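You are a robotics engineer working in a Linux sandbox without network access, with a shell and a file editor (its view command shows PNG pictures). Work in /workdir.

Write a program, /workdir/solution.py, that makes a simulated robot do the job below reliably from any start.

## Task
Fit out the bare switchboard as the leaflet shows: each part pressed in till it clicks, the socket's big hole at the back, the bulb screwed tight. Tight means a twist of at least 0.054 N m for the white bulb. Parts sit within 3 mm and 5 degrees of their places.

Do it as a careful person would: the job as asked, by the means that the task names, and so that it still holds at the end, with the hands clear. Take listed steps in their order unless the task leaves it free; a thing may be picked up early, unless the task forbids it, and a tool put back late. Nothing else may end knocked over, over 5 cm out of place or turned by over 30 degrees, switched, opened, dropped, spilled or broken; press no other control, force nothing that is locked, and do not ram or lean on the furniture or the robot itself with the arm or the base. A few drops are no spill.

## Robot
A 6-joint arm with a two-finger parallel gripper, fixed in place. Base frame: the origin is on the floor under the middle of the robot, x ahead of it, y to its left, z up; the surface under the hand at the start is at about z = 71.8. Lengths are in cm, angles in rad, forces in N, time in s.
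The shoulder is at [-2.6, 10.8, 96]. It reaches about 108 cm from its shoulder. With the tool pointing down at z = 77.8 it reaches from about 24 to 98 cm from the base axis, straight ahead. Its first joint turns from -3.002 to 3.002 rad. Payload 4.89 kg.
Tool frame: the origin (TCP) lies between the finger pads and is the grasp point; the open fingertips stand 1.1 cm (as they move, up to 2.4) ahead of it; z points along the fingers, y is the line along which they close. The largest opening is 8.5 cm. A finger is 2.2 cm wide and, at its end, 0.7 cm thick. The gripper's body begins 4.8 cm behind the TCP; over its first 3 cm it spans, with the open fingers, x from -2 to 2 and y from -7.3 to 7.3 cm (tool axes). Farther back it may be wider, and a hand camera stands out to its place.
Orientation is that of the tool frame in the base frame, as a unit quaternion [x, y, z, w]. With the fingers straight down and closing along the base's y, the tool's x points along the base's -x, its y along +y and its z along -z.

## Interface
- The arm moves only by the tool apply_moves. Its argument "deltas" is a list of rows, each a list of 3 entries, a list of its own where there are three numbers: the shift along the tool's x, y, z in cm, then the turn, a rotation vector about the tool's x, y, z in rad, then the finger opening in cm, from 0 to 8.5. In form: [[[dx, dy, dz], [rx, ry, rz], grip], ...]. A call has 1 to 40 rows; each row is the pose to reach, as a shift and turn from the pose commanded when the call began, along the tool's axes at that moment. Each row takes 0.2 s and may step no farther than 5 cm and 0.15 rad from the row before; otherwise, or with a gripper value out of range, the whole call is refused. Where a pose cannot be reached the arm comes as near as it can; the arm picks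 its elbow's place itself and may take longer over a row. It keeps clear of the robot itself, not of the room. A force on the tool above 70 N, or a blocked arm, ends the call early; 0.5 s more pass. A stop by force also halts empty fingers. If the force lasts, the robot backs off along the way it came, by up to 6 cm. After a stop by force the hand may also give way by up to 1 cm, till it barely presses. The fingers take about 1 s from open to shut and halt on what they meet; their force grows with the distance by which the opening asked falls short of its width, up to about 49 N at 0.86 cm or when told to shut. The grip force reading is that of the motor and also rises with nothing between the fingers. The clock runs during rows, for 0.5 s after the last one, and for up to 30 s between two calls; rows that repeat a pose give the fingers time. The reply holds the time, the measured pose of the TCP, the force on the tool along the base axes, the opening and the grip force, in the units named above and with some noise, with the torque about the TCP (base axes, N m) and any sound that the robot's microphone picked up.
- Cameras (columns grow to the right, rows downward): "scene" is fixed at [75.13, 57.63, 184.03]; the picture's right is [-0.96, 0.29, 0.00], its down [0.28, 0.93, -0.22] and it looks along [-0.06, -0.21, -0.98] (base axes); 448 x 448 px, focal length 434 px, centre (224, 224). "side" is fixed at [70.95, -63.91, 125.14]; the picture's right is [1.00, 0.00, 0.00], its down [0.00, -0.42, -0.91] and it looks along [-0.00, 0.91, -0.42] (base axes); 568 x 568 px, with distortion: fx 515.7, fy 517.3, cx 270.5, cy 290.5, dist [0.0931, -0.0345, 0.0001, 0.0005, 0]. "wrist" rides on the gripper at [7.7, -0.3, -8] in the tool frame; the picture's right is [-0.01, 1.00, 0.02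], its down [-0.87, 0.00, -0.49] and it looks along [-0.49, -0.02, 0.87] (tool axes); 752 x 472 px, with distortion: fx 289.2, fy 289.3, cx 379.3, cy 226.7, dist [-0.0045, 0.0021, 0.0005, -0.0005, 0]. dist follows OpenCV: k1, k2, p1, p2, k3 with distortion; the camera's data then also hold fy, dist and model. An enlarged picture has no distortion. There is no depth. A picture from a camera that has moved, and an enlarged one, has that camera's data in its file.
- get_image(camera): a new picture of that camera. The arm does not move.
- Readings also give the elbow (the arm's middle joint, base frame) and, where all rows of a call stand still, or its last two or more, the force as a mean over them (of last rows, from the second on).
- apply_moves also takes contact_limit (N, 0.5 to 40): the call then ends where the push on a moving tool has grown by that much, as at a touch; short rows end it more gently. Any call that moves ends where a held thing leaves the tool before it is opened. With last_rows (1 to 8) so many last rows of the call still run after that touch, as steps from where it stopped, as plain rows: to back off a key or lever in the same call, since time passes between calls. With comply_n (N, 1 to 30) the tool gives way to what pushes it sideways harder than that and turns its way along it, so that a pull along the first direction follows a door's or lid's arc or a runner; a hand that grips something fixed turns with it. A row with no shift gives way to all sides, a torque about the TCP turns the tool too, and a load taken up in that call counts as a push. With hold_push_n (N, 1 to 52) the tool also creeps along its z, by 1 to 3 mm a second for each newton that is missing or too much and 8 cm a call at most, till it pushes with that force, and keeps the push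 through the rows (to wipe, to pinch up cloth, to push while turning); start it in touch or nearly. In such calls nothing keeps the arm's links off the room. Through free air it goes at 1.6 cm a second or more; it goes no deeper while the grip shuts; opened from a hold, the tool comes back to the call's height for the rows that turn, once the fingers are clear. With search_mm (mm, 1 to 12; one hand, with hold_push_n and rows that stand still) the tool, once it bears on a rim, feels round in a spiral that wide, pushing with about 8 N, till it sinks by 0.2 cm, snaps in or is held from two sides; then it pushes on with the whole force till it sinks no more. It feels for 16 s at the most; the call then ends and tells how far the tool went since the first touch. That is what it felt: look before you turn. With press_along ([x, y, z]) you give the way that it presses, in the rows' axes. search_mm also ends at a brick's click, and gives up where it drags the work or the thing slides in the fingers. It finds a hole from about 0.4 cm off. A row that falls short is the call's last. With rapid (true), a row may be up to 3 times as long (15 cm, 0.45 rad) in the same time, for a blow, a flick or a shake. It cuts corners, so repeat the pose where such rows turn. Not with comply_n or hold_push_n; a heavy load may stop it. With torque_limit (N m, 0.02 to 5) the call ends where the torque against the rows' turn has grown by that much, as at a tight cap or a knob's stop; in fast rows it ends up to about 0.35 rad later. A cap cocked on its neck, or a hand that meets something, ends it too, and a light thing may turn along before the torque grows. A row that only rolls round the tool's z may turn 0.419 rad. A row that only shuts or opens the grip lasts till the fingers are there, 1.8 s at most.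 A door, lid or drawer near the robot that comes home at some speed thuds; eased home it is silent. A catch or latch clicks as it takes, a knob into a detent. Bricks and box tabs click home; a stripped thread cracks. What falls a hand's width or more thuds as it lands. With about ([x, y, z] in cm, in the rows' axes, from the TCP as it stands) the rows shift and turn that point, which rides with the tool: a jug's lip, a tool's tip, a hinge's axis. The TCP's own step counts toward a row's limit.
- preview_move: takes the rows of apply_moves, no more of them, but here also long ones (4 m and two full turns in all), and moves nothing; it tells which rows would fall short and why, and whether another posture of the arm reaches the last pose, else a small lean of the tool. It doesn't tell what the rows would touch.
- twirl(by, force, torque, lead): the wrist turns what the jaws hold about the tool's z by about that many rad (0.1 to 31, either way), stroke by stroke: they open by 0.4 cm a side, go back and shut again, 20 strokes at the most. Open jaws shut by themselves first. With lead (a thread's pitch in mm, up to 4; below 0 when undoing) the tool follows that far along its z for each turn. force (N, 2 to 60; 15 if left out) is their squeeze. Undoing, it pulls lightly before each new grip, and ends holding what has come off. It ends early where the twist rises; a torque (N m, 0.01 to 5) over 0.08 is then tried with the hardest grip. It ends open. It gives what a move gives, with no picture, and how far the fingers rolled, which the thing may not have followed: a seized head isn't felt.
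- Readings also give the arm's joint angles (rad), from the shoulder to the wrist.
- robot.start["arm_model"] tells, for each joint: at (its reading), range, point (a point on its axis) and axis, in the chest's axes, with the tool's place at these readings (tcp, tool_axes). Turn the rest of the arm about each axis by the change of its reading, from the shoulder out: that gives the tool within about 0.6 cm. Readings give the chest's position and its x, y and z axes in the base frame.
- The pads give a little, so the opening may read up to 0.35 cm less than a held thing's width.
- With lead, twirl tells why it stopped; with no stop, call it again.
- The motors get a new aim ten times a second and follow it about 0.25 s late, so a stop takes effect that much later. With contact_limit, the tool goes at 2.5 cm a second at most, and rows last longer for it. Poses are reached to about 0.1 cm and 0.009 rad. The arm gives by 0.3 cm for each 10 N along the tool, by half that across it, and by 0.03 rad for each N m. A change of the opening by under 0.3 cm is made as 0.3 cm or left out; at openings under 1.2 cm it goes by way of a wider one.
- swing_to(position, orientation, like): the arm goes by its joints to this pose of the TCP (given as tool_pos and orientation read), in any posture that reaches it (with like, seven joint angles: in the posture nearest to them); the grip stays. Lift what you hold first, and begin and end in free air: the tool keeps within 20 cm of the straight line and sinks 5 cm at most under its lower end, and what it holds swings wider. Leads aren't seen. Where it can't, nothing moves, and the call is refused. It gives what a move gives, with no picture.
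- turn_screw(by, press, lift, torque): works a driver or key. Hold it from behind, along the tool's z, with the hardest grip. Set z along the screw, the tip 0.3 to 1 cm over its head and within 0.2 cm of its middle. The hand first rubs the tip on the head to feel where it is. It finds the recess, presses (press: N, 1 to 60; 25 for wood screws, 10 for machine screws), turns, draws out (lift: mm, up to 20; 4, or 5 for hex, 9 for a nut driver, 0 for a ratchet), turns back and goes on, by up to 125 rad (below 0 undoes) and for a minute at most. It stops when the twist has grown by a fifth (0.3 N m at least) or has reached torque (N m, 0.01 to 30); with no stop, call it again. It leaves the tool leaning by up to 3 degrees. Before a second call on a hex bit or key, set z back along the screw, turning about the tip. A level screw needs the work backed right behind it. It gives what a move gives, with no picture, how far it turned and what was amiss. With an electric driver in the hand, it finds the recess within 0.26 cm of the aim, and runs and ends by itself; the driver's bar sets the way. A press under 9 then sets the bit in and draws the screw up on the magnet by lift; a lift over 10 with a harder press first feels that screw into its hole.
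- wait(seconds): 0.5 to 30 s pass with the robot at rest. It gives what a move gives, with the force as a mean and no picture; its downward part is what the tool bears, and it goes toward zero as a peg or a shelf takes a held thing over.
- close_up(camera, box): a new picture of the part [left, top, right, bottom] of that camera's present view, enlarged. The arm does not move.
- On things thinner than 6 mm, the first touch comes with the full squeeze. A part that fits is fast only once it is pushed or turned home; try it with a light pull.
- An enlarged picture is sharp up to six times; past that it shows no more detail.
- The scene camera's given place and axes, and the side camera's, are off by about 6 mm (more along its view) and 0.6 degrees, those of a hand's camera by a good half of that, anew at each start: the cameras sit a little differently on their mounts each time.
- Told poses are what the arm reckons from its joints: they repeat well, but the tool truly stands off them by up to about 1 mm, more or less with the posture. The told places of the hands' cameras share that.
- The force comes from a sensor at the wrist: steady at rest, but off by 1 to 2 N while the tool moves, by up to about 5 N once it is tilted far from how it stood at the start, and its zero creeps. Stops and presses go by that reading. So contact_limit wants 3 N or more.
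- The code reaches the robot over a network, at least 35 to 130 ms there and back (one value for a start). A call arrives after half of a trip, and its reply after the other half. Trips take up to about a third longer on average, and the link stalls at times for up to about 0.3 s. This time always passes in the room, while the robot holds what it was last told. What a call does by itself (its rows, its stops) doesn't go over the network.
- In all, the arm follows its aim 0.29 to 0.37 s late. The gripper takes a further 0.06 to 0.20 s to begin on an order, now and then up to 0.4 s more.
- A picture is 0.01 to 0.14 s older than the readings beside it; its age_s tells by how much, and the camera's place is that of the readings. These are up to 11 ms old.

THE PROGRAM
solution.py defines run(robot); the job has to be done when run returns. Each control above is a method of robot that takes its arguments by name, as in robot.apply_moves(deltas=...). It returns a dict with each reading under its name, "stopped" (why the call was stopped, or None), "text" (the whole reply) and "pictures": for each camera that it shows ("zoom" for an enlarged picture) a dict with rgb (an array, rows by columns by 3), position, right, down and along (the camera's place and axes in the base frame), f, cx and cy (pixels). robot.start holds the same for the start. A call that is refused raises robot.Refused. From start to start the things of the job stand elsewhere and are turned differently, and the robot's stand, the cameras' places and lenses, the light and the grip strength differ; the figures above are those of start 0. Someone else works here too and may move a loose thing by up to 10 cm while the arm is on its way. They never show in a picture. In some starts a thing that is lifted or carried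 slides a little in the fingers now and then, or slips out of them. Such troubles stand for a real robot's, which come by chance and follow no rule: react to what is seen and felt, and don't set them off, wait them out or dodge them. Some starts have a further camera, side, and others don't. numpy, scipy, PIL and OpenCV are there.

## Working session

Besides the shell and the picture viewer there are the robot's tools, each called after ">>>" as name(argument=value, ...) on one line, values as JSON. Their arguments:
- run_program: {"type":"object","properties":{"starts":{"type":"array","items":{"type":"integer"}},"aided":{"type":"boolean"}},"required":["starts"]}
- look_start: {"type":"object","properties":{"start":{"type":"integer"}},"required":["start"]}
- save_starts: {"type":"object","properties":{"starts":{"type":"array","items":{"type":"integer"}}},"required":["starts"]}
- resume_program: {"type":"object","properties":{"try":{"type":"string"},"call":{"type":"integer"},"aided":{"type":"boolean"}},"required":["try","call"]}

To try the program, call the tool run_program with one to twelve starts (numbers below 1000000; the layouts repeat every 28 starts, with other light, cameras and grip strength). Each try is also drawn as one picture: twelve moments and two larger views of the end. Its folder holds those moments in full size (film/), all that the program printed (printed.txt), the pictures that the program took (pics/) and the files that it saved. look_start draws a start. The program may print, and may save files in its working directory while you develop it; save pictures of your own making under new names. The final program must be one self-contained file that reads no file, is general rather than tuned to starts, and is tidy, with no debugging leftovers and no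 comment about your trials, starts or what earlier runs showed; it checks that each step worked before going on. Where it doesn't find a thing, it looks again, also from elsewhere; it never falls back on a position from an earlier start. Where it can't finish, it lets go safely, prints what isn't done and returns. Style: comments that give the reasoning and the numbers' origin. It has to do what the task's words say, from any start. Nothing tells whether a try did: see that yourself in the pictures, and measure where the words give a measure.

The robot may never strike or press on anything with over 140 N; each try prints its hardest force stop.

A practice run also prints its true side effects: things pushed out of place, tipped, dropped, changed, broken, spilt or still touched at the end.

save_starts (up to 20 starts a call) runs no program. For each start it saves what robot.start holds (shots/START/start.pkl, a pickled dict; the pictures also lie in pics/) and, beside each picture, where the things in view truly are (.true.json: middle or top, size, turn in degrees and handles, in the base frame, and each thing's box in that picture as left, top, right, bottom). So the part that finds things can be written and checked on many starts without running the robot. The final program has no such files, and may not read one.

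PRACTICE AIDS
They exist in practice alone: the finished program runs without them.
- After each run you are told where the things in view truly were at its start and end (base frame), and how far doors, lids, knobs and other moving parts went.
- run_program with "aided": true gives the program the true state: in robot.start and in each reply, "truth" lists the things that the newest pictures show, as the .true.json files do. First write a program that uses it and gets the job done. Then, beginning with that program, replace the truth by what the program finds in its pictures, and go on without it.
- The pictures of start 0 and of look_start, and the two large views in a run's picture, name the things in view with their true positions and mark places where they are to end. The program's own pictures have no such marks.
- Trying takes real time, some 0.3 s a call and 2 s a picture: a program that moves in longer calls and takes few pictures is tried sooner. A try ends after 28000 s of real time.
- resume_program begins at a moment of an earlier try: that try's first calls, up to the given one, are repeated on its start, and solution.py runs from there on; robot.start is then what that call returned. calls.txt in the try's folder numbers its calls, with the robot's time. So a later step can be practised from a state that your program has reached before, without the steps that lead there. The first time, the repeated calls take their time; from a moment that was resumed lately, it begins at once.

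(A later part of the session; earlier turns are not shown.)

```bash
cd /workdir && cat src/70_job.py
```

```text
# ------------------------------------------------------------------ the job


class Job(Bench):
    """The handling of the parts."""

    PUSHES = (20, 30, 40, 52)  # push fits take 5 to 45 N; the push is raised only till the click
    TWIST = 0.075  # N m: well over the 0.054 asked for, and under the 0.08 from which twirl grips its hardest
    HEAVY = 2.7  # N: no part weighs over 1.5, while raising the tray's edge takes 4
    THREAD = 0.4  # how far over its seat the bulb meets the thread
    SEAT_LEAN, REST_LEAN = 3.5, 1.0  # cost for each rad that the tool leans when it fits a part, or sets it down

    def __init__(self, robot):
        super().__init__(robot)
        self.last_seen = None  # where the part that is to be fitted next was last
        self.slid = np.zeros(3)  # how far the robot itself has moved the board

    # ---- where parts go

    def seats(self, part):
        """The Targets at which the part looks the same in its seat. Pushed 6 mm in, it stays there by itself."""
        turns = part.kind["folds"] or 24
        home = self.board @ pose(place=np.multiply(STEPS[len(self.fitted)][1], self.scale))
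        slack = 0 if part.name == "bulb" else part.kind["depth"] * self.scale - 0.6
        return [Target(home @ pose(turn(Z * 2 * np.pi * i / turns)), 0, slack) for i in range(turns)]

    def nearest_seat(self, part):
        seat = min((target.pose for target in self.seats(part)), key=lambda T: norm(T[:3, 0] - part.pose[:3, 0]))
        if part.kind["folds"] == 0:
            return pose(turn_onto(part.pose[:3, 2], Z) @ part.pose[:3, :3], seat[:3, 3])
        return seat

    def free_spots(self, part, ground):
        """(place, cost) of the freest spots on the tray. A hand that leans far has more room beside an edge,
        so two of those follow at a higher cost, unless the part can roll."""
        spots = apply(self.tray, grid(np.arange(-14, 14.1, 1), np.arange(-9.8, 10, 0.7), [TRAY_TOP]) * self.scale)
        gaps = ground.gaps(spots[:, None, None] + [circle(radius, 0) for radius in np.arange(0, 6.1, 0.5)], ground.exact)
        free, flat = (np.cumprod(good.all(2), 1).sum(1) * 0.5 - 0.5 for good in (gaps > -0.1, abs(gaps) < 0.1))
        worth = free + 0.7 * np.minimum(flat, 4) - 0.1 * np.maximum(0, norm((spots - self.arm.base)[:, :2], axis=1) - 72)
        at_edge = worth + 8 * gaps[:, 8].clip(0).mean(1)
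        chosen = []
        for order, count, extra in ((worth, 5, 0), (at_edge, 2 * bool(part.kind["folds"]), 0.3)):
            group = []
            for i in np.argsort(-order):
                if flat[i] >= 2 and free[i] > 0.8 * part.shape.radius and all(norm(spots[i] - spot) > 4.5 for spot, _ in group):
                    group.append((spots[i], extra + 0.2 * (worth.max() - worth[i])))
            chosen += group[:count]
        return chosen

    def rests(self, part, ground, ups, slack=0.15):
        """Targets on the tray with one of these axes up. A lying part had best have its foot away from the robot."""
        targets = []
        for (spot, cost), up, yaw in itertools.product(self.free_spots(part, ground), ups, np.radians(range(0, 360, 15))):
            R = self.tray[:3, :3] @ turn(Z * yaw) @ turn_onto(up, Z)
            T = pose(R, spot - np.r_[(R @ part.shape.middle)[:2], (part.shape.corners @ R[2]).min()])
            corners = apply(T, part.shape.corners)
            feet = corners[corners[:, 2] < spot[2] + 0.05]
            if ground.gaps(feet[:, None] + circle(0.4, 0, n=4), ground.exact).max() < 0.2:
                targets.append(Target(T, 0.8 + cost + (0 if up is Z else 5 + 2 * R[:, 2] @ -self.inward(spot)), slack))
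        return targets

    # ---- gripping and letting go

    def holding(self):
        return self.arm.width > 0.6 and self.arm.state["grasp_force"] > 4

    def require_hold(self):
        if not self.holding():
            raise Trouble(f"the {self.held.name} has slipped out of the fingers")

    def last_look(self, part, view, rise=0.02):
        """The part as the hand sees it from just above; someone may have moved it while the arm was on its way."""
        others = obstacles(other for other in self.loose if other is not part) + [(self.assembly, self.board)]
        seen = part.refit([view], (0.3, 0.15, 0.1), others, slack=(0.01, 0.01, 0.03, 0.15, 0.15, rise))
        note("    last look", seen.score, seen.middle - part.middle)
        if seen.score < 0.35:
            raise Trouble(f"the {part.name} is no longer where it was")
        return seen

    def pick(self, part, plan):
        arm, grasp, part.pose = self.arm, plan.grasp, plan.frame
        arm.opening = WIDE_OPEN
        self.travel(shifted(part.pose @ grasp.pose, 4 * Z))
        seen = self.last_look(part, self.zoom(part.middle, 4.5))
        T = seen.pose @ grasp.pose
        arm.opening = plan.opening
        arm.follow([shifted(T, 4 * Z)] * 3)
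        if arm.move(T, 0.5, contact_limit=5) and arm.pose[2, 3] - T[2, 3] > 0.2:
            raise Trouble(f"the hand met something over the {part.name}")
        # The glass gets a light grip of about 20 N; all else the hardest, so that it doesn't slide when pressed in.
        arm.jaws(grasp.width - 0.35 if part.name == "bulb" else 0)
        note("    grip", grasp.width, arm.width, arm.state["grasp_force"], arm.force)
        if not self.holding() or abs(arm.width - grasp.width) > 0.45:
            arm.jaws(plan.opening)
            raise Trouble(f"the fingers did not close on the {part.name} as they should")
        self.held = seen.at(shifted(inverse(grasp.pose), (inverse(arm.pose) @ T)[:3, 3] * [1, 0, 1]))
        self.loose.remove(part)
        self.picked.append(part.middle)
        start = arm.aim
        arm.rise(1.6, 0.5)
        if self.laden(start):
            arm.move(start, 0.3)
            return self.pry()
        arm.rise(2.4, 1.0)
        self.require_hold()

    def laden(self, tared):
        """Whether more than a part hangs on the hand. The sensor errs along the way that the tool's z has swung
        since the pose at which it was tared, so only the force across that way counts."""
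        swing = self.arm.aim[:3, 2] - tared[:3, 2]
        up = Z if norm(swing) < 0.1 else unit(Z - unit(swing) * unit(swing)[2])
        if self.arm.force @ up < 1 - self.HEAVY:
            self.arm.stay(3)  # in motion, the reading is off by 1 to 2 N
        note("    weight", self.arm.force @ up)
        return self.arm.force @ up < -self.HEAVY

    def pry(self):
        """Lever a part out that is wedged in the tray. Tipped over its edge toward the tray's middle,
        it presses the tray on the table instead of lifting it."""
        arm, start, ground = self.arm, self.arm.aim, self.ground()
        part = self.held.at(start @ self.held.pose)
        inward = unit((self.tray[:3, 3] - part.middle) * [1, 1, 0])
        if abs(start[:3, 1] @ inward) < 0.6:  # about the closing axis, it might merely turn between the pads
            plan = Planner(arm, ground, closing=inward).plan(part, self.seats(part), self.SEAT_LEAN)
            if plan:
                return self.pick(self.let_go(), plan)
        ways = [unit(side * axis * [1, 1, 0]) for axis in part.pose[:3, :3].T for side in (1, -1) if abs(axis[2]) < 0.7]
        way = max(ways, key=lambda way: way @ inward)
        corners, hand = apply(part.pose, part.shape.corners), np.vstack(hand_points(round(arm.width, 1)))
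        gaps = ground.gaps(corners, ground.exact)
        pivot = max(corners[gaps < max(0, gaps.min()) + 0.35], key=lambda corner: corner @ way)
        # A pin 1 cm long is out after about 0.9 rad. Aiming 4 mm low, the arm bears down with about 8 N meanwhile.
        arc = [shifted(turned(start, np.cross(Z, way) * angle, pivot), -Z * min(0.4, 2 * angle)) for angle in np.linspace(0, 1, 44)]
        clear = itertools.takewhile(lambda T: arm.joints(T, least_bend=0.15) is not None
                                    and ground.gaps(apply(T, hand), ground.tight).min() > -0.5, arc)
        arm.follow(list(clear), contact_limit=25)
        note("    pried", lean(arm.pose), arm.force, arm.width, arm.state["stopped"])
        self.require_hold()
        tipped = arm.aim
        arm.rise(1.5, 0.5)
        if self.laden(start):
            arm.move(tipped, 0.3)
            arm.move(start, 0.2, contact_limit=20)  # let go under strain, it would spring away
            self.let_go()
            raise Trouble(f"the {part.name} is stuck")
        arm.rise(5, 1.0)
        self.locate_tray()
        self.require_hold()

    def measure_held(self):
        """See how the part sits in the fingers. It can slide along the pads and turn about the closing axis."""
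        self.require_hold()
        held = self.held
        view = self.eyes.zoom(apply(self.arm.pose, held.middle), held.shape.radius + 0.8)
        tool = self.eyes.tool(view)

        def fit(guess, slack):
            T = fit_pose(held.shape, tool @ guess, [view], (0.4, 0.25, 0.15, 0.08, 0.05), slack=slack, axes=tool[:3, :3])
            part = held.at(inverse(tool) @ T)
            # Of fits that the edges bear out equally, the one that asks for the least sliding is the likeliest.
            part.score = (edge_share(held.shape, T, [view], 0.05, least=1.5 * held.shape.radius)
                          - 0.1 * norm(part.middle - held.middle) - 0.3 * norm(turn_vector(part.pose @ inverse(held.pose))))
            return part

        # One view hardly tells pitch and distance, so these are kept as they were unless the part has plainly slid.
        best = fit(held.pose, (0.01, 0.01, 0.02, 0.08, 0.1, 0.06))
        first = best.score  # DEV
        if best.score < 0.6 or norm((best.middle - held.middle)[::2]) > 0.13:
            down = -unit(tool[2, :3] * [1, 0, 1])
            slid = ranked([fit(shifted(held.pose, far * down), (0.01, 0.01, 0.02, 0.15, 0.1, 0.15)) for far in np.arange(0.2, 2.6, 0.25)]
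                          + [fit(shifted(turned(held.pose, Y * pitch, 1.6 * Z), (x, 0, z)), (0.01, 0.05, 0.02, 0.4, 0.1, 0.4))
                             for x, z, pitch in grid((-0.6, 0, 0.6), (-0.6, 0, 0.6), (-0.3, 0, 0.3))])[0]
            best = slid if slid.score > best.score + (0.1 if best.score < 0.6 else -0.02) else best
        if best.score < 0.5:  # held by its very edge, it can hang askew in any way
            askew = fit(best.pose, (0.2, 0.2, 0.2, 1, 1, 1))
            best = askew if askew.score > best.score + 0.15 else best
        note("    held", first, best.score, best.middle - held.middle, np.degrees(turn_vector(best.pose @ inverse(held.pose))).round(1))
        if best.score > 0.3:
            self.held = best

    def let_go(self):
        """Open just enough, and rise. The part is noted as lying where the hand left it."""
        arm, part = self.arm, self.held.at(self.arm.pose @ self.held.pose)
        arm.ease()
        arm.jaws(arm.width + 0.7)
        self.held, self.last_seen = None, part.middle
        self.loose.append(part)
        arm.rise(2, 0.7)
        arm.rise(3)
        return part

    def set_down(self):
        """Put the held part on the tray, upright if this grip allows, so that it can be gripped anew."""
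        self.measure_held()
        ground, hold = self.ground(), inverse(self.held.pose)
        for ups, slack in (([Z] * (self.held.name != "bulb") + flanks(self.held.name), 0.15), ([-hold[:3, 2]], 2.0)):
            _, target = Planner(self.arm, ground).place(hold, self.arm.width, self.rests(self.held, ground, ups, slack), self.REST_LEAN)
            if target:
                break
        else:
            raise Trouble(f"there is no way to set the {self.held.name} down")
        self.travel(shifted(target.pose @ hold, 4 * Z))
        self.measure_held()
        self.arm.move(shifted(target.pose @ inverse(self.held.pose), 0.6 * Z), 0.5, contact_limit=5)
        if not self.arm.state["stopped"]:
            self.arm.move(shifted(self.arm.aim, -1.4 * Z), 0.12, contact_limit=3.5)
        note("    set down", (inverse(target.pose) @ self.arm.pose @ self.held.pose)[:3, 3], np.degrees(tilt(target.pose)), np.degrees(lean(self.arm.pose)))
        self.let_go()

    # ---- fitting

    def push_home(self, height):
        """Push ever harder till the click. height() tells how far the part still stands over its seat."""
        clicks = self.arm.clicks
        for force in self.PUSHES:
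            self.arm.push(force, relieve=True)
            note("    push", force, height(), self.arm.force, self.arm.state["stopped"])
            if self.arm.clicks > clicks or self.held and height() < -0.15:  # home, or sliding in the fingers
                break
        self.arm.ease()

    def insert(self):
        """Bring the held part into its seat, and press it home if the fingers have room to follow it."""
        arm, name, depth = self.arm, self.held.name, self.held.kind["depth"] * self.scale
        self.measure_held()
        ground = self.ground()
        _, target = Planner(arm, ground).place(inverse(self.held.pose), arm.width, self.seats(self.held), self.SEAT_LEAN)
        if target is None:
            return self.set_down()
        seat = inverse(self.board) @ target.pose
        self.travel(shifted(target.pose @ inverse(self.held.pose), 4 * Z))

        def aim():
            """Part and board are measured from one posture, so the errors of the arm and the mount cancel."""
            self.measure_held()
            self.require_board()
            return self.board @ seat @ inverse(self.held.pose)

        def height():
            return arm.pose[2, 3] - home[2, 3]

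        for _ in range(3):
            home = aim()
            if arm.move(shifted(home, (depth + 0.3) * Z), 0.5, contact_limit=5):
                raise Trouble(f"the {name} met something on its way to the seat")
            arm.stay()
            arm.tare()
            arm.move(shifted(home, (arm.aim - arm.pose)[:3, 3] * [0.5, 0.5, 0]), 0.2, contact_limit=5)
            self.require_hold()
            note("    touch", height(), (arm.pose - home)[:2, 3], np.degrees(lean(home)))
            # On the rim it doesn't yield to a push at all; where it only binds in the hole, it sinks on.
            entered = max(depth - 0.3, height() - 0.08)
            if height() > entered:
                arm.push(9)
                note("    light push", height())
            if height() > entered:
                arm.push(10, search_mm=3)
                entered = max(depth - 0.3, entered - 0.12)
                note("    search", height(), (arm.pose - home)[:2, 3], arm.state["stopped"])
            self.require_hold()
            if height() < min(entered, depth):
                break
            arm.ease()
            arm.rise(1.5, 0.7)
            arm.stay()
        else:
            raise Trouble(f"the {name} does not enter its seat")
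        short = -ground.hand_gap(home, arm.width)
        if name == "bulb":
            if height() > self.THREAD + 0.25:
                arm.push(6)
        elif short < 0.1:
            self.push_home(height)
        else:
            arm.push(12)
        return self.let_go()

    def over_seat(self, part, seat, z, opening, axis=None, leans=(0,), sweep=(0,)):
        """Go over a part that stands in its seat. Returns the tool pose with the fingertips at z of the seated part."""
        planner = Planner(self.arm, self.ground(part))
        yaws = np.radians(range(0, 360, 15)) if axis is None else heading(axis) + np.array([-0.5, 0.5]) * np.pi
        tools = [seat @ pose(turn(Z * yaw) @ DOWN @ turn(Y * angle), z * Z) @ pose(place=-tip_reach(opening) * Z)
                 for yaw in yaws for angle in leans]

        def cost(T):
            blocked = sum(planner.ground.hand_gap(T @ pose(turn(Z * roll)), opening) < -0.2 for roll in sweep)
            return planner.strain(T) + 3 * lean(T) + 10 * blocked

        T = min(tools, key=cost)
        if cost(T) >= 10 * (len(sweep) // 2 + 1):
            raise Trouble(f"the hand can't get at the {part.name} in its seat")
        on_board = inverse(self.board) @ T
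        self.arm.opening = opening
        self.travel(shifted(T, 4 * Z))
        self.arm.stay()
        self.last_look(part, self.require_board(), rise=0.3)
        return self.board @ on_board

    def press(self, part, seat):
        """Press a part that stands in its seat home with the fingertips."""
        arm, (axis, opening, z) = self.arm, part.kind["press"]
        home = self.over_seat(part, seat, z * self.scale, opening * self.scale, axis, leans=(0, 0.15, -0.15))
        arm.move(shifted(home, 2 * Z), 0.5, contact_limit=5)
        arm.move(home, 0.25, contact_limit=5)
        self.push_home(lambda: arm.pose[2, 3] - home[2, 3])
        note("    pressed", arm.opening, arm.width)
        if opening:  # the push folds the pads inward by 2 mm each; pinching a rocker, they would pull the part out again
            arm.jaws(arm.opening + 1)
        arm.rise(1, 0.5)
        arm.rise(3)
        arm.jaws(5)

    def press_popped(self):
        """Press each part in again that was heard to come out of its catch; the topmost one takes any under it along."""
        for _ in range(3):
            if self.arm.pops:
                covered = [GOES_ON.get(part.name) for part in self.fitted] + ["bulb"]
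                place = self.arm.pops[0]
                parts = [part.at(self.board @ part.pose) for part in self.fitted if part.name not in covered]
                for part in sorted(parts, key=lambda part: norm((part.middle - place)[:2]))[:1]:
                    self.press(part, part.pose)
                self.arm.pops = [other for other in self.arm.pops if other is not place]

    def screw(self, part):
        """Screw in the bulb that stands in its holder. True once it stays put against the twist asked for."""
        arm, (_, width, middle, _) = self.arm, part.kind["grips"][0]
        opening = width * self.scale + 1.8
        z = (middle[2] - 1.1) * self.scale
        home = self.over_seat(part, self.nearest_seat(part), z, opening, sweep=np.arange(-2, 2.1, 0.5))
        if arm.move(shifted(home, self.THREAD * Z), 0.5, contact_limit=5):
            raise Trouble("the hand met something over the bulb")
        tight = False
        for _ in range(6):
            reply = arm.call("twirl", by=10, force=20, torque=self.TWIST, lead=2.5)
            note("    twirl", reply["stopped"], reply["fingers rolled"], (arm.pose - home)[:3, 3])
            tight = "torque asked" in (reply["stopped"] or "") and reply["fingers rolled"] < 0.15
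            if tight:
                break
        arm.jaws(opening)
        arm.rise(5.5, 1.0)
        return tight

    def seated(self, part):
        """Whether two fresh views show the part in its seat, to within 2 mm and 3 degrees."""
        seat = inverse(self.board) @ self.nearest_seat(part)
        self.arm.opening = WIDE_OPEN
        views = [self.look(part.middle, 7, side) for side in (0.35, -0.35)]
        if not self.check_board(*views):
            self.locate_board()
            views = [self.look(apply(self.board @ seat, part.shape.middle), 7, side) for side in (0.35, -0.35)]
        others = [(self.assembly, self.board)]
        seen = ranked([part.at(shifted(self.board @ seat, up * Z)).refit(views, (0.3, 0.15, 0.1), others, slack=(0.01, 0.01, 0.05, 1, 1, 1))
                       for up in (0, 0.4, 0.8)])[0]
        off = inverse(self.board @ seat) @ seen.pose
        note("    seated", seen.score, off[:3, 3], turn_vector(off))
        part.pose = seen.pose
        return seen.score > 0.4 and norm(apply(off, part.shape.middle) - part.shape.middle) < 0.22 and tilt(off) < 0.05

    # ---- moving the board

    def slide_board(self, way):
        """Slide the board by the wall between two empty front holes, or else by a part fitted there."""
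        arm, planner = self.arm, Planner(self.arm, self.ground())
        if len(self.fitted) < 6:
            width = 3.46 * self.scale
            tools = [self.board @ pose(turn(Z * yaw) @ DOWN @ turn(Y * angle), np.multiply((-2.35, -4, -1.1), self.scale))
                     @ pose(place=-tip_reach(width) * Z) for yaw in (np.pi / 2, -np.pi / 2) for angle in (0, 0.2, -0.2, 0.4, -0.4)]
            handles = [(2 * lean(T), T, width) for T in tools]
        else:
            part = self.fitted[5:7][-1]
            tools = [(self.board @ part.pose @ grasp.pose, grasp) for grasp in grasps(part.name, self.scale) if lean(grasp.pose) < 0.7]
            handles = [(2 * lean(T) + grasp.cost, T, grasp.width) for T, grasp in tools if planner.ground.hand_gap(T, grasp.width + 0.8) > 0.1]
        cost, T, width = min(((cost + planner.strain(T) + planner.strain(shifted(T, way)), T, width) for cost, T, width in handles),
                             key=lambda item: item[0], default=(np.inf, None, 0))
        if cost == np.inf:
            raise NoWay("the switchboard can't be gripped")
        handle = inverse(self.board) @ T
        arm.opening = width + 0.8
        self.travel(shifted(T, 4 * Z))
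        self.require_board()
        if arm.move(self.board @ handle, 0.5, contact_limit=5):
            raise Trouble("the hand met something over the switchboard")
        arm.jaws(0)
        start = arm.pose[:3, 3]
        arm.move(shifted(arm.aim, way), 0.4, contact_limit=25)
        note("    slid", way, arm.pose[:3, 3] - start, arm.force, arm.state["stopped"])
        arm.follow([shifted(arm.aim, (arm.pose - arm.aim)[:3, 3])] * 2)  # let the arm unwind before the fingers open
        moved = (arm.pose[:3, 3] - start) * [1, 1, 0]
        self.board, self.slid = shifted(self.board, moved), self.slid + moved
        arm.jaws(width + 0.8)
        arm.rise(5, 1.0)
        self.locate_board()

    def bring_within_reach(self):
        """The bulb can only be screwed from straight above. If a seat is too far for that, draw the board nearer
        by the shortest way that brushes nothing."""
        tops = self.on_board([(x, y, 12.5 if name == "bulb" else 8) for name, (x, y, _) in STEPS[len(self.fitted):]])

        def within(way, bend):
            return all(self.arm.joints(pose(DOWN, top + way), least_bend=bend) is not None for top in tops)

        if within(0, 0.25):
            return
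        ground, ways = self.ground(with_board=False), []
        rim = self.on_board([point for point, _, _ in along_outline(oblong(26.6, 16.6, 0.2 - BOARD_HEIGHT), 0.5)])
        for angle in np.radians(range(-50, 51, 10)):
            direction = turn(Z * angle) @ self.inward(self.board[:3, 3])
            way = next((direction * far for far in np.arange(1, 22, 0.5) if within(direction * far, 0.38)), None)
            if way is not None:
                brushed = sum((ground.gaps(rim + way * share, ground.tight) < 0).sum() for share in (0.33, 0.67, 1))
                ways.append((norm(way) + 0.3 * brushed, way))
        if not ways:
            raise Trouble("the switchboard is out of reach")
        self.slide_board(min(ways, key=lambda item: item[0])[1])

    # ---- the steps

    def make_room(self, part):
        """No grasp is free: set the nearest neighbour aside that can be gripped."""
        for other in sorted(self.loose, key=lambda other: norm(other.middle - part.middle))[1:4]:
            ground = self.ground(other)
            targets = [target for target in self.rests(other, ground, [Z] + flanks(other.name)) if norm(target.pose[:3, 3] - part.middle) > 9]
            plan = Planner(self.arm, ground).plan(other, targets, self.REST_LEAN)
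            if plan and norm(other.middle - part.middle) < 9:
                self.pick(other, plan)
                self.clutter.append(other.middle)  # so that it isn't put back there
                self.set_down()
                self.last_seen = part.middle
                return
        raise Trouble(f"there is no way to grip the {part.name}")

    def choose(self, part):
        """(Plan, whether it leads straight to the seat). A part that lies awkwardly is first stood up on the tray."""
        ground = self.ground(part)
        planner = Planner(self.arm, ground)
        # The bulb's cap finds the wide bore at any lean of the tool, and the bulb doesn't stand safely by itself.
        direct = planner.plan(part, self.seats(part), self.REST_LEAN if part.name == "bulb" else self.SEAT_LEAN)
        if direct and (tilt(part.pose) < 0.6 or part.name == "bulb"):
            return direct, True
        if part.name == "bulb" or tilt(part.pose) < 0.3:
            goals, ups = self.seats(part), flanks(part.name) if part.name == "bulb" else [Z]
        else:
            goals, ups = self.rests(part, ground, [Z]), flanks(part.name)
            detour = planner.plan(part, goals, self.REST_LEAN, direct.cost if direct else 7.5)
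            if detour or direct:
                return detour or direct, not detour
        # It can't be brought to any of these goals from where it is: put it first in a place and way from which it can.
        between = [target.pose for target in self.rests(part, ground, ups)]
        onward = Planner(self.arm, ground, margin=0.12).plans(part, between, goals, self.REST_LEAN, 8, within=1.2)
        return planner.plan(part, [Target(plan.frame, plan.cost, 0.15) for plan in onward], self.REST_LEAN, 18), False

    def advance(self, name):
        """Take the next part one move nearer to being fitted. True once it is."""
        clicks = self.arm.clicks
        if self.held:
            part = self.insert() if self.held.name == name else self.set_down()
        else:
            self.press_popped()
            self.bring_within_reach()
            clicks = self.arm.clicks
            self.arm.opening = WIDE_OPEN
            part = self.find(name, self.last_seen)
            self.last_seen, off = part.middle, inverse(self.nearest_seat(part)) @ part.pose
            if norm(off[:2, 3]) > 0.4 or off[2, 3] > part.kind["depth"] * self.scale - 0.15 or norm(turn_vector(off)) > 0.2:
                plan, direct = self.choose(part)
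                if plan is None and self.clutter:  # what isn't a part may be a mere stain; the hand feels its way
                    self.clutter = []
                    plan, direct = self.choose(part)
                if plan is None:
                    return self.make_room(part)
                note("    plan", direct, plan.cost, np.degrees([lean(part.pose @ plan.grasp.pose), lean(plan.target.pose @ plan.grasp.pose)]), plan.grasp.width, plan.opening)
                self.pick(part, plan)
                part = self.insert() if direct else self.set_down()
        if part is None:
            return False
        fast = self.screw(part) if name == "bulb" else True
        if name != "bulb" and self.arm.clicks == clicks:
            self.press(part, self.nearest_seat(part))
        if not (self.seated(part) and fast):
            raise Trouble(f"the {name} is not home yet")
        self.loose.remove(part)
        self.fitted.append(part.at(inverse(self.board) @ self.nearest_seat(part)))
        return True

    def recover(self, keep):
        """Get clear after a mishap and take stock. A part still in the fingers is kept there or set down."""
        arm = self.arm
        arm.stay()
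        if self.held and not self.holding():
            self.held, self.last_seen = None, arm.pose[:3, 3]
        if abs(arm.force[2]) > 8:
            arm.ease()
        arm.rise(max(0.5, self.table + 16 - arm.pose[2, 3]), 1.5)
        self.locate_board()
        if self.held and not keep:
            self.set_down()

    def fit_next(self):
        name, troubles = self.wanted()[0], 0
        self.last_seen = self.tray[:3, 3]
        note("==", name, self.arm.state["time"], time.process_time())
        mishap = False
        for _ in range(14):
            try:
                if mishap:
                    self.recover(keep=troubles % 3 > 0)
                mishap = False
                if self.advance(name):
                    return
            except Lost:
                raise
            except (Trouble, self.arm.robot.Refused) as trouble:
                print(f"Trying again: {trouble}.")
                mishap, troubles = True, troubles + 1
        raise Trouble(f"the {name} could not be fitted")

    def put_board_back(self):
        """Slide the board back to where it stood, or as nearly as the arm reaches."""
        for share in (1, 1, 0.85, 0.7, 0.55):
            try:
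                if norm(self.slid) > 2.5:
                    with contextlib.suppress(NoWay):
                        self.slide_board(-share * self.slid)
            except Trouble as trouble:
                print(f"Trying again: {trouble}.")
                self.recover(keep=False)

    def leave(self):
        """End with empty fingers, well over the work."""
        if self.held:
            self.recover(keep=False)
        self.put_board_back()
        self.press_popped()
        self.arm.rise(max(0.5, self.table + 25 - self.arm.pose[2, 3]))


def run(robot):
    job = Job(robot)
    try:
        job.look_round()
        job.survey()
        while job.wanted():
            job.fit_next()
    except (Trouble, robot.Refused) as trouble:
        print(f"Giving up: {trouble}.")
    try:
        job.leave()
    except (Trouble, robot.Refused) as trouble:
        print(f"Could not tidy up: {trouble}.")
    print("Not fitted: " + ", ".join(job.wanted()) + "." if job.wanted() else "All parts are fitted, and the bulb is tight.")
```

```bash
cd /workdir && cat src/00_head.py src/01_note.py src/20_parts.py src/40_arm.py src/42_eyes.py src/45_ground.py
```

```text
"""Fit out the switchboard as its leaflet shows.

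Lengths are in cm, angles in rad, forces in N. A pose is a 4 x 4 matrix in the base frame.
"""
import collections
import contextlib
import functools
import itertools

import cv2
import numpy as np
from scipy.optimize import least_squares
from scipy.spatial import ConvexHull
from scipy.spatial.transform import Rotation

# ------------------------------------------------------------------ geometry

X, Y, Z = np.eye(3)
DOWN = np.diag([-1.0, 1.0, -1.0])  # fingers down, closing along y, camera toward the robot
norm = np.linalg.norm


def unit(v):
    return v / np.maximum(norm(v, axis=-1, keepdims=True), 1e-9)


def turn(vector):
    return cv2.Rodrigues(np.asarray(vector, float))[0]


def turn_vector(matrix):
    return Rotation.from_matrix(matrix[:3, :3]).as_rotvec()


def turn_onto(a, b):
    """The least turn that takes the unit vector a to b."""
    axis = np.cross(a, b)
    angle = np.arctan2(norm(axis), np.dot(a, b))
    if norm(axis) < 1e-6:
        axis = np.cross(a, Y if abs(a[1]) < 0.9 else X)
    return turn(unit(axis) * angle)


def pose(rotation=np.eye(3), place=(0, 0, 0)):
    result = np.eye(4)
    result[:3, :3], result[:3, 3] = rotation, place
    return result


def inverse(T):
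    return pose(T[:3, :3].T, -T[:3, :3].T @ T[:3, 3])


def apply(T, points):
    return np.asarray(points, float) @ T[:3, :3].T + T[:3, 3]


def shifted(T, by):
    return pose(T[:3, :3], T[:3, 3] + by)


def turned(T, vector, about):
    R = turn(vector)
    return pose(R, about - R @ about) @ T


def heading(v):
    return np.arctan2(v[1], v[0])


def tilt(T):
    return np.arccos(np.clip(T[2, 2], -1, 1))


def levelled(T, z=None):
    return pose(turn(Z * heading(T[:, 0])), (T[0, 3], T[1, 3], T[2, 3] if z is None else z))


def wrap(angle):
    return (angle + np.pi) % (2 * np.pi) - np.pi


def grid(*axes):
    return np.array(list(itertools.product(*axes)), float)


import time, pickle, traceback, base64  # DEV
np.set_printoptions(precision=2, suppress=True, linewidth=200)  # DEV
RESUME = None  # DEV
ONE_STEP = True  # DEV


class Tap:  # DEV
    n, job, snaps, log = 0, None, {}, []

    def __init__(s, r): s.r = r; s.start = r.start; s.Refused = r.Refused

    def __getattr__(s, name):
        def f(**k):
            Tap.n += 1
            o = getattr(s.r, name)(**k)
            j = Tap.job
            if o.get("stopped") and "changed by as much" not in o["stopped"] and name != "twirl": note("    stop:", o["stopped"][:110])
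            if j:
                P = lambda p: p and (p.name, p.pose.copy())
                Tap.snaps[Tap.n] = dict({a: b for a, b in j.__dict__.items() if a not in ("arm", "eyes") and not callable(b)}, clutter=list(j.clutter), loose=[P(p) for p in j.loose],
                                        fitted=[P(p) for p in j.fitted], held=P(j.held), mount=j.eyes.mount, cast=j.eyes.cast, bracket=j.eyes.bracket, opening=j.arm.opening,
                                        reply={a: b for a, b in o.items() if a != "pictures"}, call=(name, k), width=j.arm.width)
            return o
        return f


def note(*items):  # DEV
    Tap.log.append(f"{Tap.n} " + " ".join(str(round(float(i), 2) if isinstance(i, (float, np.floating)) else i) for i in items))


def print(*items, _print=print, **k):  # DEV
    note("!!", *items); _print(*items, **k)


def restore(j, d):  # DEV
    j.picked = []
    for a, b in d.items():
        if a not in ("mount", "cast", "bracket", "opening", "reply", "call", "width"): setattr(j, a, b)
    P = lambda p: p and Part(p[0], j.scale, p[1])
    j.loose, j.fitted, j.held = [P(p) for p in j.loose], [P(p) for p in j.fitted], P(j.held)
    j.eyes.mount, j.eyes.cast, j.arm.opening = d["mount"], d.get("cast", (1.04, 1.01, .95)), d["opening"]


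# ------------------------------------------------------------------ the parts
# All sizes were measured by fitting these models to close pictures. They hold for a board 26 cm long;
# the whole kit comes larger or smaller by one factor, which is measured on the board at the start.
# A part's frame has its origin in the middle of its foot and z up. The board's frame has its origin in
# the middle of its top, x to the right and y to the back, as in the leaflet's view from above.


def switch_solids(width, rocker_colour):
    return [("dark", box(width - 0.43, 4.17, 0, 1.4)), ("white", box(width, 4.6, 1.4, 2.2)),
            (rocker_colour, rounded(box(width - 1.32, 2.68, 2.2, 2.71), 0.15))]


def adaptor_body():
    corners = [(side * x, y) for side in (1, -1) for x, y in ((0.55, 1.39), (1.11, -1.09))]
    return np.vstack([rod(r, z0, z1, x, y, 16) for x, y in corners for r, z0, z1 in ((0.71, 1.53, 3.46), (0.61, 1.41, 3.58))])


def bulb_glass():
    rings = [circle(2.26 * np.cos(a), 4.99 + 2.26 * np.sin(a), n=16) for a in np.radians(range(-20, 90, 20))]
    return np.vstack([circle(1.2, 1.78, n=16)] + rings)


PINS = ((0, 1.28, 0.36), (0.95, -0.94, 0.26), (-0.95, -0.94, 0.26))  # x, y, radius; the big one is at the back


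def grip(axis, width, z0, z1, length=0.0, y=0.0):
    """Two faces to grip: the closing axis (None: any way across a round part), their distance, middle and size."""
    return axis, width, np.array([0, y, (z0 + z1) / 2]), np.array([length, z1 - z0])


# folds: in how many turns about z the part looks the same (0: round). depth: how far it sinks into its seat.
# press: (closing axis, opening, z) at which the fingertips bear evenly on its top, clear of rockers and shafts.
# blob: the colours that give it away. rests: its axes that usually point up. twins: turns that hardly show.
KINDS = {
    "bulb holder": dict(
        solids=[("dark", rod(1.9, 0, 1.4)), ("white", rod(2.51, 1.4, 2.2)), ("brass", rod(1.56, 2.5, 4.1))],
        marks=[("bore", circle(1.12, 4.1))],
        grips=[grip(None, 3.1, 2.5, 4.1), grip(None, 5.0, 1.4, 2.2)],
        folds=0, depth=1.4, press=(None, 1.9, 4.1), blob=["bright"], rests=[Z]),
    "socket": dict(
        solids=[("dark", box(4.57, 4.57, 0, 1.4)), ("white", box(5, 5, 1.4, 3))],
        marks=[("hole", circle(r + 0.02, 3, x, y, 12)) for x, y, r in PINS],
        grips=[grip(X, 5.0, 1.4, 3.0, 5.0), grip(Y, 5.0, 1.4, 3.0, 5.0)],
        folds=1, depth=1.4, press=(None, 0, 3.0), blob=["bright"], rests=[Z], twins=(90, 180, 270)),
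    "fuse base": dict(
        solids=[("white", box(2.58, 4.78, 0, 1.4)), ("white", box(3, 5.2, 1.4, 2.6))],
        marks=[("hole", oblong(1.05, 0.35, 2.6, 0, y)) for y in (1.4, -1.4)],
        grips=[grip(X, 3.0, 1.4, 2.6, 5.2), grip(Y, 5.2, 1.4, 2.6, 3.0)],
        folds=2, depth=1.4, press=(None, 0, 2.6), blob=["bright"], rests=[Z]),
    "pilot lamp": dict(
        solids=[("dark", np.vstack([circle(0.7, 0), rod(0.8, 0.1, 1.4)])),
                ("orange", np.vstack([rod(1.05, 1.4, 2.5), circle(0.7, 2.9)]))],
        marks=[("crease", circle(0.7, 2.9))],
        grips=[grip(None, 2.1, 1.4, 2.5), grip(Z, 2.9, 0.95, 1.95, 1.0)],
        folds=0, depth=1.4, press=(None, 0, 2.9), blob=["orange"], rests=[Z, X, -Z]),
    "white switch": dict(
        solids=switch_solids(2.6, "white"), marks=[],
        grips=[grip(X, 2.6, 1.4, 2.2, 4.6), grip(Y, 4.6, 1.4, 2.2, 2.6)],
        folds=2, depth=1.4, press=(Y, 3.6, 2.2), blob=["bright"], rests=[Z]),
    "regulator": dict(
        solids=[("dark", box(4.17, 4.17, 0, 1.4)), ("white", box(4.6, 4.6, 1.4, 2.35)),
                ("steel", np.vstack([rod(0.3, 2.35, 3.2, n=12), circle(0.2, 3.35, n=12)]))],
        marks=[("hole", circle(0.1, 2.37, x, y, 8)) for x, y, _ in circle(1.86, 0, n=8)],
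        grips=[grip(X, 4.6, 1.4, 2.35, 4.6), grip(Y, 4.6, 1.4, 2.35, 4.6)],
        folds=4, depth=1.4, press=(None, 1.4, 2.35), blob=["bright"], rests=[Z]),
    "red switch": dict(
        solids=switch_solids(3.0, "red"), marks=[],
        grips=[grip(X, 3.0, 1.4, 2.2, 4.6), grip(Y, 4.6, 1.4, 2.2, 3.0)],
        folds=2, depth=1.4, press=(Y, 3.6, 2.2), blob=["red", "bright"], rests=[Z]),
    "fuse carrier": dict(
        solids=[("white", box(2.39, 4.79, 1, 1.75)), ("white", rounded(box(0.87, 3.5, 1.75, 2.94), 0.25))]
        + [("brass", box(0.97, 0.28, 0, 1, 0, y)) for y in (1.4, -1.4)], marks=[],
        grips=[grip(X, 1.4, 1.75, 3.0, 3.5), grip(Y, 4.8, 1.0, 1.75, 2.4), grip(Y, 4.0, 1.75, 3.0, 0.9)],
        folds=2, depth=1.0, press=(None, 0, 3.2), blob=["bright"], rests=[Z, X - 0.36 * Z]),
    "knob": dict(
        solids=[("dark", np.vstack([rod(1.4, 0, 1.03), circle(1.32, 1.75), circle(1.2, 1.9)]))],
        marks=[("hole", circle(0.33, 0, n=12)[::-1])],
        grips=[grip(None, 2.78, 0.0, 1.5)],
        folds=0, depth=0.95, press=(None, 0, 1.9), blob=["dark"], rests=[Z, -Z]),
    "adaptor": dict(
        solids=[("blue", adaptor_body())] + [("brass", rod(r, 0, 1.41, x, y, 12)) for x, y, r in PINS], marks=[],
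        grips=[grip(Y, 3.9, 1.5, 3.45, 1.1, 0.15), grip(X, 3.64, 1.5, 3.45, 0, -1.09)],
        folds=1, depth=1.4, press=(None, 0, 3.58), blob=["blue"], rests=[Z, X, -X, Y], twins=(80, 120, 180, 240, 280)),
    "bulb": dict(
        solids=[("steel", np.vstack([circle(0.88, 0), rod(1.09, 0.2, 1.78)])), ("white", bulb_glass())], marks=[],
        grips=[grip(None, 4.45, 4.95, 5.05)],
        folds=0, depth=1.6, press=None, blob=["bright"], rests=[Z, X + 0.25 * Z]),
}
TUMBLED = {0: [X, -Z], 1: [X, -X, Y, -Y, -Z], 2: [X, Y, -Z], 4: [X, -Z]}  # other rests, by the number of folds
SURE, LIKELY = 0.74, 0.57  # likeness of a part that is beyond doubt, and the least that counts

# The leaflet's steps 2 to 7 in their order: the part, and where its foot ends in the board's frame.
STEPS = [("bulb holder", (-8.5, 3.4, -1.4)), ("socket", (8.5, 3.4, -1.4)),
         ("fuse base", (-2, 3.4, -1.4)), ("pilot lamp", (2.6, 3.4, -1.4)),
         ("white switch", (-10, -4, -1.4)), ("white switch", (-5.2, -4, -1.4)),
         ("regulator", (1.5, -4, -1.4)), ("red switch", (8.5, -4, -1.4)),
         ("fuse carrier", (-2, 3.4, 0.2)), ("knob", (1.5, -4, 1.0)),
         ("adaptor", (8.5, 3.4, 0.2)), ("bulb", (-8.5, 3.4, 1.18))]
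GOES_ON = {"fuse carrier": "fuse base", "knob": "regulator", "adaptor": "socket", "bulb": "bulb holder"}

ROUGH_TABLE = 71.8  # as the task tells it, good to about 1 cm; only the first search starts from it
SIZES = (0.94, 1.0, 1.06)  # the kit's sizes that this search tries
BOARD_HEIGHT = 4.0
BOARD_SOLIDS = [("wood", box(26, 16, -3.6, 0))]  # it stands on feet
BOARD_HOLES = [circle(1.93, 0, -8.5, 3.4), oblong(4.64, 4.64, 0, 8.5, 3.4), oblong(2.64, 4.84, 0, -2, 3.4),
               circle(0.82, 0, 2.6, 3.4), oblong(2.24, 4.24, 0, -10, -4), oblong(2.24, 4.24, 0, -5.2, -4),
               oblong(4.24, 4.24, 0, 1.5, -4), oblong(2.64, 4.24, 0, 8.5, -4)]
BOARD_MARKS = [("hole", hole) for hole in BOARD_HOLES] + [
    ("screw", circle(0.317, 0, x, y, 8)) for x, y, _ in oblong(24.4, 14.4, 0)]

# The wooden tray that the parts come on, with a raised rack along its back; its origin is on the table.
TRAY_TOP = 0.85
TRAY_SOLIDS = [("wood", box(31, 22, 0, TRAY_TOP)), ("wood", box(22, 7, TRAY_TOP, 1.75, 3.7, 7))]
RACK_HOLES = np.array([[x, 7, 0] for x in (-4.3, 3.8, 11.4)])
TRAY_OUTLINES = [oblong(31, 22, 0), oblong(22, 7, 0, 3.7, 7)]

# The leaflet is a card that leans back over a foot plate; its origin is the middle of its lower edge.
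LEAFLET_CARD = np.array([[x, y + back, z] for x in (-20, 20) for y, z in ((0, 0), (12.8, 27.2)) for back in (0, 0.15)])
LEAFLET_BULK = np.vstack([LEAFLET_CARD * [1.02, 1, 1.01] - 0.4 * Y, oblong(40, 13, 0, 0, 6.5), oblong(26, 18.4, 0, 0, 9.2)])
LEAFLET_FOOT = box(40, 18.4, 0, 0.3, 0, 9.2)

# ------------------------------------------------------------------ the hand's shape

PAD_WIDTH, PAD_THICKNESS, PAD_LENGTH = 2.2, 0.75, 3.75
WIDE_OPEN = 8.5


def tip_reach(opening):
    """How far the fingertips stand ahead of the TCP: each pad swings on a link 5.75 cm long."""
    return np.sqrt(5.75 ** 2 - (opening / 2 - 0.57) ** 2) - 3.32


def hand_boxes(opening):
    """Boxes (low corner, high corner) round the hand in the tool frame, read off side views of it.
    The first four are the fingers."""
    y, tip = opening / 2, tip_reach(opening)
    paired = [(1.1, y, y + PAD_THICKNESS, tip - PAD_LENGTH, tip), (0.75, y + 0.7, y + 1.4, tip - 4.3, tip - 0.55),
              (1.45, y + 0.1, y + 1.8, tip - 5.3, tip - 3.7), (1.95, y, y + 3.4, -6, tip - 4.3),
              (1.95, 0, 7.3, -10, -4.8), (1.3, y + 1.5, min(7.5, y + 4.8), -5, tip - 5.5)]
    boxes = [[(-x, *ends[:1], z0), (x, *ends[1:], z1)] for x, y0, y1, z0, z1 in paired for ends in ((y0, y1), (-y1, -y0))]
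    return np.array(boxes + [[(-3.9, -3.9, -29), (3.9, 3.9, -10)], [(-5.5, -1.5, -12.2), (-3, 1.5, -8.1)],
                             [(3, -2.1, -12.8), (10.2, 2.1, -7.4)]])


@functools.lru_cache(None)
def hand_points(opening):
    """Points all over the fingers, and points all over the rest of the hand."""
    def skin(low, high, spacing):
        points = grid(*[np.linspace(a, b, int((b - a) / spacing) + 2) for a, b in zip(low, high)])
        return points[((points == low) | (points == high)).any(1)]
    boxes = hand_boxes(opening)
    return np.vstack([skin(*b, 0.4) for b in boxes[:4]]), np.vstack([skin(*b, 1.3) for b in boxes[4:]])


# ------------------------------------------------------------------ the arm


class Arm:
    """Absolute moves on top of the robot's relative rows, and the kinematics of its elbow-up posture."""

    ROW_SHIFT, ROW_TURN = 4.5, 0.135  # a row may step 5 cm and 0.15 rad

    def __init__(self, robot):
        self.robot, self.state, self.opening = robot, robot.start, WIDE_OPEN
        self.aim, self.zero, self.clicks = self.pose, np.zeros(3), 0
        self.pops = []  # where the hand was when a part was heard to come out of its catch
        model = robot.start["arm_model"]
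        point, axis = np.array(model["point"]), np.array(model["axis"])
        self.base = point[0] + robot.start["chest position"]
        self.limits = np.array(model["range"]) + [0.06, -0.06]
        self.limits[1, 0] = -0.2  # leaning back any farther, the upper arm can meet the mast on the stand
        self.limits[2] = 0  # the readings list a joint that this arm lacks
        self.upper, self.fore = (norm(np.cross(point[i + 1] - point[i], axis[1])) for i in (2, 3))
        self.aside = (point[5] - point[0]) @ axis[1]
        self.wrist = abs((point[6] - point[5]) @ axis[5])
        self.hand = (model["tcp"] - point[5]) @ axis[6]

    @property
    def pose(self):
        return pose(Rotation.from_quat(self.state["orientation"]).as_matrix(), self.state["tool_pos"])

    @property
    def width(self):
        return self.state["grip_width"]

    @property
    def force(self):
        return np.array(self.state.get("mean force", self.state["contact_force"])) - self.zero

    def tare(self):
        """The force's zero creeps, and changes with the tool's tilt; call this at rest in free air."""
        self.zero = self.zero + self.force

    def joints(self, T, strict=True, least_bend=0.3):
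        """The joint angles for a tool pose; None if it is out of reach, unless the nearest ones are asked for.
        An elbow bent by less than 0.3 rad gains under 1 cm of reach, and follows poorly."""
        wrist = T[:3, 3] - self.hand * T[:3, 2] - self.base
        pan = heading(wrist) - np.arcsin(min(1, self.aside / norm(wrist[:2])))
        out, side = np.array([np.cos(pan), np.sin(pan), 0]), np.array([-np.sin(pan), np.cos(pan), 0])
        link = unit(np.cross(T[:3, 2], side))
        far, up = (wrist - self.wrist * link) @ out, (wrist - self.wrist * link)[2]
        bend = np.arccos(np.clip((far ** 2 + up ** 2 - self.upper ** 2 - self.fore ** 2) / (2 * self.upper * self.fore), -1, 1))
        lift = np.arctan2(far, up) - np.arctan2(self.fore * np.sin(bend), self.upper + self.fore * np.cos(bend))
        q = np.array([pan, lift, 0, bend, lift + bend + np.arctan2(link[2], link @ out),
                      np.arccos(np.clip(T[:3, 2] @ side, -1, 1)), np.arctan2(link @ T[:3, 1], -link @ T[:3, 0])])
        within = (q >= self.limits[:, 0]).all() and (q <= self.limits[:, 1]).all()
        # With the hand near the wrist's own axis, small turns of the tool need large ones of the joints.
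        return q if not strict or (within and bend > least_bend and np.sin(q[5]) > 0.45) else None

    def orientation(self, q):
        out, side = np.array([np.cos(q[0]), np.sin(q[0]), 0]), np.array([-np.sin(q[0]), np.cos(q[0]), 0])
        rise = q[4] - q[1] - q[3]
        link = np.cos(rise) * out + np.sin(rise) * Z
        z = np.cross(side, link) * np.sin(q[5]) + side * np.cos(q[5])
        return np.column_stack([-link, np.cross(link, z), z]) @ turn(Z * q[6])

    def links(self, T):
        """Points along the axes of the wrist and the forearm, which are all within 6 cm of their axes."""
        q = self.joints(T, strict=False)
        out, side = np.array([np.cos(q[0]), np.sin(q[0]), 0]), np.array([-np.sin(q[0]), np.cos(q[0]), 0])
        third = T[:3, 3] - self.hand * T[:3, 2]
        second = third - self.wrist * unit(np.cross(T[:3, 2], side))
        first = second - self.aside * side
        elbow = self.base + self.upper * (np.sin(q[1]) * out + np.cos(q[1]) * Z)
        return np.vstack([np.linspace(a, b, n) for a, b, n in ((third, second, 3), (second, first, 4), (first, elbow, 8))])

    def line(self, A, B, step=ROW_SHIFT):
        """Rows from A to B: the TCP goes straight, and the tool turns the way that its joints allow."""
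        qa, qb = self.joints(A, strict=False), self.joints(B, strict=False)
        turns = [self.orientation(q) for q in np.linspace(qa, qb, 9)]
        angle = 8 * max(norm(turn_vector(a.T @ b)) for a, b in zip(turns, turns[1:]))
        n = int(max(norm(B[:3, 3] - A[:3, 3]) / step, angle / self.ROW_TURN)) + 1
        return [pose(self.orientation(qa + (qb - qa) * t), A[:3, 3] + (B - A)[:3, 3] * t) for t in np.arange(1, n) / n] + [B]

    def call(self, name, **arguments):
        self.state = getattr(self.robot, name)(**arguments)
        if "out of reach" in self.state["text"] and not self.state["stopped"]:
            self.state["stopped"] = "out of reach"
        self.aim = self.pose
        sounds = " ".join(line for line in self.state["text"].splitlines() if line.startswith("heard"))
        if "snap" in sounds or "click" in sounds:
            self.clicks += 1
            self.pops = [place for place in self.pops if norm((place - self.aim[:3, 3])[:2]) > 3.5]
        if "pop" in sounds:
            self.pops.append(self.aim[:3, 3])
        if sounds: note("   ", sounds, self.state["time"])  # DEV
        return self.state

    def follow(self, poses, **options):
        """Go through the poses. Returns why the robot stopped, or None."""
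        for i in range(0, len(poses), 22):  # 22 rows turn by less than pi, so their rotation vectors stay smooth
            start, goal = self.aim, poses[i:i + 22][-1]
            steps = [inverse(start) @ T for T in poses[i:i + 22]]
            rows = [[T[:3, 3].round(4).tolist(), turn_vector(T).round(5).tolist(), self.opening] for T in steps]
            if self.call("apply_moves", deltas=rows, **options)["stopped"] or "hold_push_n" in options:
                break
            # Rows count from the pose last commanded, which is not told. Unloaded, the tool stays within a
            # millimetre of it, so the measured pose slowly corrects the one reckoned here.
            off = np.r_[turn_vector(self.pose @ inverse(goal)), (self.pose - goal)[:3, 3]]
            share = 0 if norm(self.force) > 4 else 1 if norm(off[3:]) > 0.25 or norm(off[:3]) > 0.025 else 0.2
            self.aim = shifted(turned(goal, share * off[:3], goal[:3, 3]), share * off[3:])
        return self.state["stopped"]

    def move(self, T, step=ROW_SHIFT, **options):
        return self.follow(self.line(self.aim, T, step), **options)

    def stay(self, rows=2, **options):
        return self.follow([self.aim] * rows, **options)

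    def jaws(self, opening):
        self.opening = float(np.clip(opening, 0, WIDE_OPEN))
        self.stay()

    def rise(self, height, step=2.0):
        """Go straight up; at full stretch, come a little nearer to the robot on the way."""
        inward = unit((self.base - self.aim[:3, 3]) * [1, 1, 0])
        goals = [shifted(self.aim, height * Z + back * inward) for back in (0, 0.3, 0.6, 1.2, 2.5)]
        return self.move(next((T for T in goals if self.joints(T, least_bend=0.15) is not None), goals[-1]), step)

    def push(self, force, relieve=False, **options):
        """Press straight down, whichever way the tool leans. Under that load the arm also bends sideways and
        jams the part; to relieve that, the tool gives way by the 0.15 mm that each newton across it stands for."""
        if tilt(self.aim) < np.pi - 0.05:
            options["press_along"] = (-self.aim[2, :3]).round(4).tolist()
        return self.follow([shifted(self.aim, relieve * self.force * [0.015, 0.015, 0])] * 5, hold_push_n=force, **options)

    def ease(self):
        """Take the load off after a push: the arm is wound up by 1 cm for each 20 N."""
        for _ in range(5):
            if abs(self.force[2]) < 2.5:
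                break
            self.follow([shifted(self.aim, Z * self.force[2] / 24)] * 3)
        self.aim = self.pose


# ------------------------------------------------------------------ the cameras


class Eyes:
    """Takes pictures as Views. mount is how the hand camera truly sits, against its told place;
    cast is the tint of its enlarged pictures."""

    def __init__(self, robot, arm):
        self.robot, self.arm, self.mount, self.cast = robot, arm, np.eye(4), 1.0
        self.lens = robot.get_image(camera="wrist")["pictures"]["wrist"]
        self.bracket = inverse(arm.pose) @ camera_pose(self.lens)
        # The clear field lies between the picture's top edge and the fingertips; angles are from the tool's z.
        place, along = self.bracket[:3, 3], self.bracket[:3, 2]
        top = np.arctan2(-along[0], along[2]) - np.arctan(self.lens["cy"] / self.lens["f"])
        tips = np.arctan2(place[0] - PAD_WIDTH / 2, tip_reach(WIDE_OPEN) - place[2])
        self.field_middle, self.field_half = (tips + top) / 2, (tips - top) / 2

    def scene(self):
        return View(self.robot.get_image(camera="scene")["pictures"]["scene"])

    def wide(self):
        return self.from_hand(self.robot.get_image(camera="wrist")["pictures"]["wrist"])

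    def zoom(self, point, radius):
        """An enlarged picture that shows radius above and below the point, and 1.6 times that to the sides."""
        lens, local = self.lens, apply(inverse(self.arm.pose @ self.bracket @ self.mount), point)
        size, depth = np.array(lens["rgb"].shape[1::-1]), max(local[2], 3)
        half = size * np.clip(radius * lens["f"] / depth / size[1], 1 / 12, 1 / 2)
        middle = np.clip([lens["cx"], lens["cy"]] + lens["f"] * local[:2] / depth, half, size - half)
        corners = [int(edge) for edge in (*(middle - half), *(middle + half))]
        return self.from_hand(self.robot.close_up(camera="wrist", box=corners)["pictures"]["zoom"])

    def from_hand(self, picture):
        view = View(picture, self.mount, self.cast)
        for low, high in hand_boxes(np.clip(self.arm.width, 0, WIDE_OPEN))[:12]:
            view.cover(apply(self.tool(view), grid(*zip(low - 0.08, high + 0.08))))
        return view

    def tool(self, view):
        """The tool's pose when a view was taken, finer than the rounded readings tell it."""
        return view.told @ inverse(self.bracket)

    def vantage(self, point, distance, yaw, lean=0.0, side=0.0):
        """The tool pose that has a point in the clear field, side rad off its middle, with the tool leaning out."""
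        R = turn(Z * yaw) @ DOWN @ turn(-Y * lean)
        sight = unit(np.array([-np.tan(self.field_middle), np.tan(side), 1]))
        return pose(R, point - R @ (sight * distance + self.bracket[:3, 3]))


# ------------------------------------------------------------------ what is in the way


class Ground:
    """The height of everything on the table, as a map. What is clear of it can also be reached from above."""

    CELL, HALF = 0.15, 480

    def __init__(self, middle, solids, known):
        """solids are the corners of convex things; known are points round the part of the counter that was seen."""
        self.origin = middle[:2] - self.HALF * self.CELL
        outside = np.ones((2 * self.HALF,) * 2, np.uint8)
        cv2.fillConvexPoly(outside, cv2.convexHull(self.cells(known, clip=False).astype(np.int32)), 0)
        # Behind the work stand jars and a stove, which are not mapped: the ground there is taken to rise steeply.
        beyond = cv2.distanceTransform(outside, cv2.DIST_L2, 3) * self.CELL
        self.exact = (middle[2] + np.clip(2.5 * (beyond - 3), 0, 12.5)).astype(np.float32)
        for corners in solids:
            self.add(corners)
        self.tight = cv2.dilate(self.exact, np.ones((3, 3)))  # grown sideways by 1.5 mm
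        self.wide = cv2.dilate(self.exact, cv2.getStructuringElement(cv2.MORPH_ELLIPSE, (11, 11)))  # by 7.5 mm
        self.roomy = cv2.dilate(self.wide, np.ones((19, 19)))  # by over 2 cm, as fast moves cut corners

    def cells(self, points, clip=True):
        cells = np.rint((points[..., :2] - self.origin) / self.CELL).astype(int)
        return np.clip(cells, 0, 2 * self.HALF - 1) if clip else cells

    def add(self, corners):
        planes = np.unique(ConvexHull(corners).equations.round(5), axis=0)
        (x0, y0), (x1, y1) = self.cells(corners).min(0), self.cells(corners).max(0) + 1
        flat = np.dstack(np.meshgrid(np.arange(x0, x1), np.arange(y0, y1))) * self.CELL + self.origin
        up = planes[:, 2] >= 0
        bound = -(flat @ planes[:, :2].T + planes[:, 3]) / np.where(up, np.maximum(planes[:, 2], 1e-7), planes[:, 2])
        top, bottom = bound[..., up].min(2), bound[..., ~up].max(2)
        window = self.exact[y0:y1, x0:x1]
        window[...] = np.where(top >= bottom, np.maximum(window, top), window)

    def level(self, points):
        return points[..., 2] - self.gaps(points, self.exact)

    def gaps(self, points, heights):
        cells = self.cells(points)
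        return points[..., 2] - heights[cells[..., 1], cells[..., 0]]

    def hand_gap(self, T, opening):
        """How far the hand could sink before it comes too near to something; the fingers may come nearer."""
        fingers, rest = hand_points(round(opening, 1))
        return min(self.gaps(apply(T, fingers), self.tight).min() - 0.1, self.gaps(apply(T, rest), self.wide).min() - 0.35)

    def arm_gap(self, links):
        skin = links[:, None] + 6 * unit(grid((-1, 0, 1), (-1, 0, 1), (-1, 0)))
        return self.gaps(skin, self.wide).min()
```

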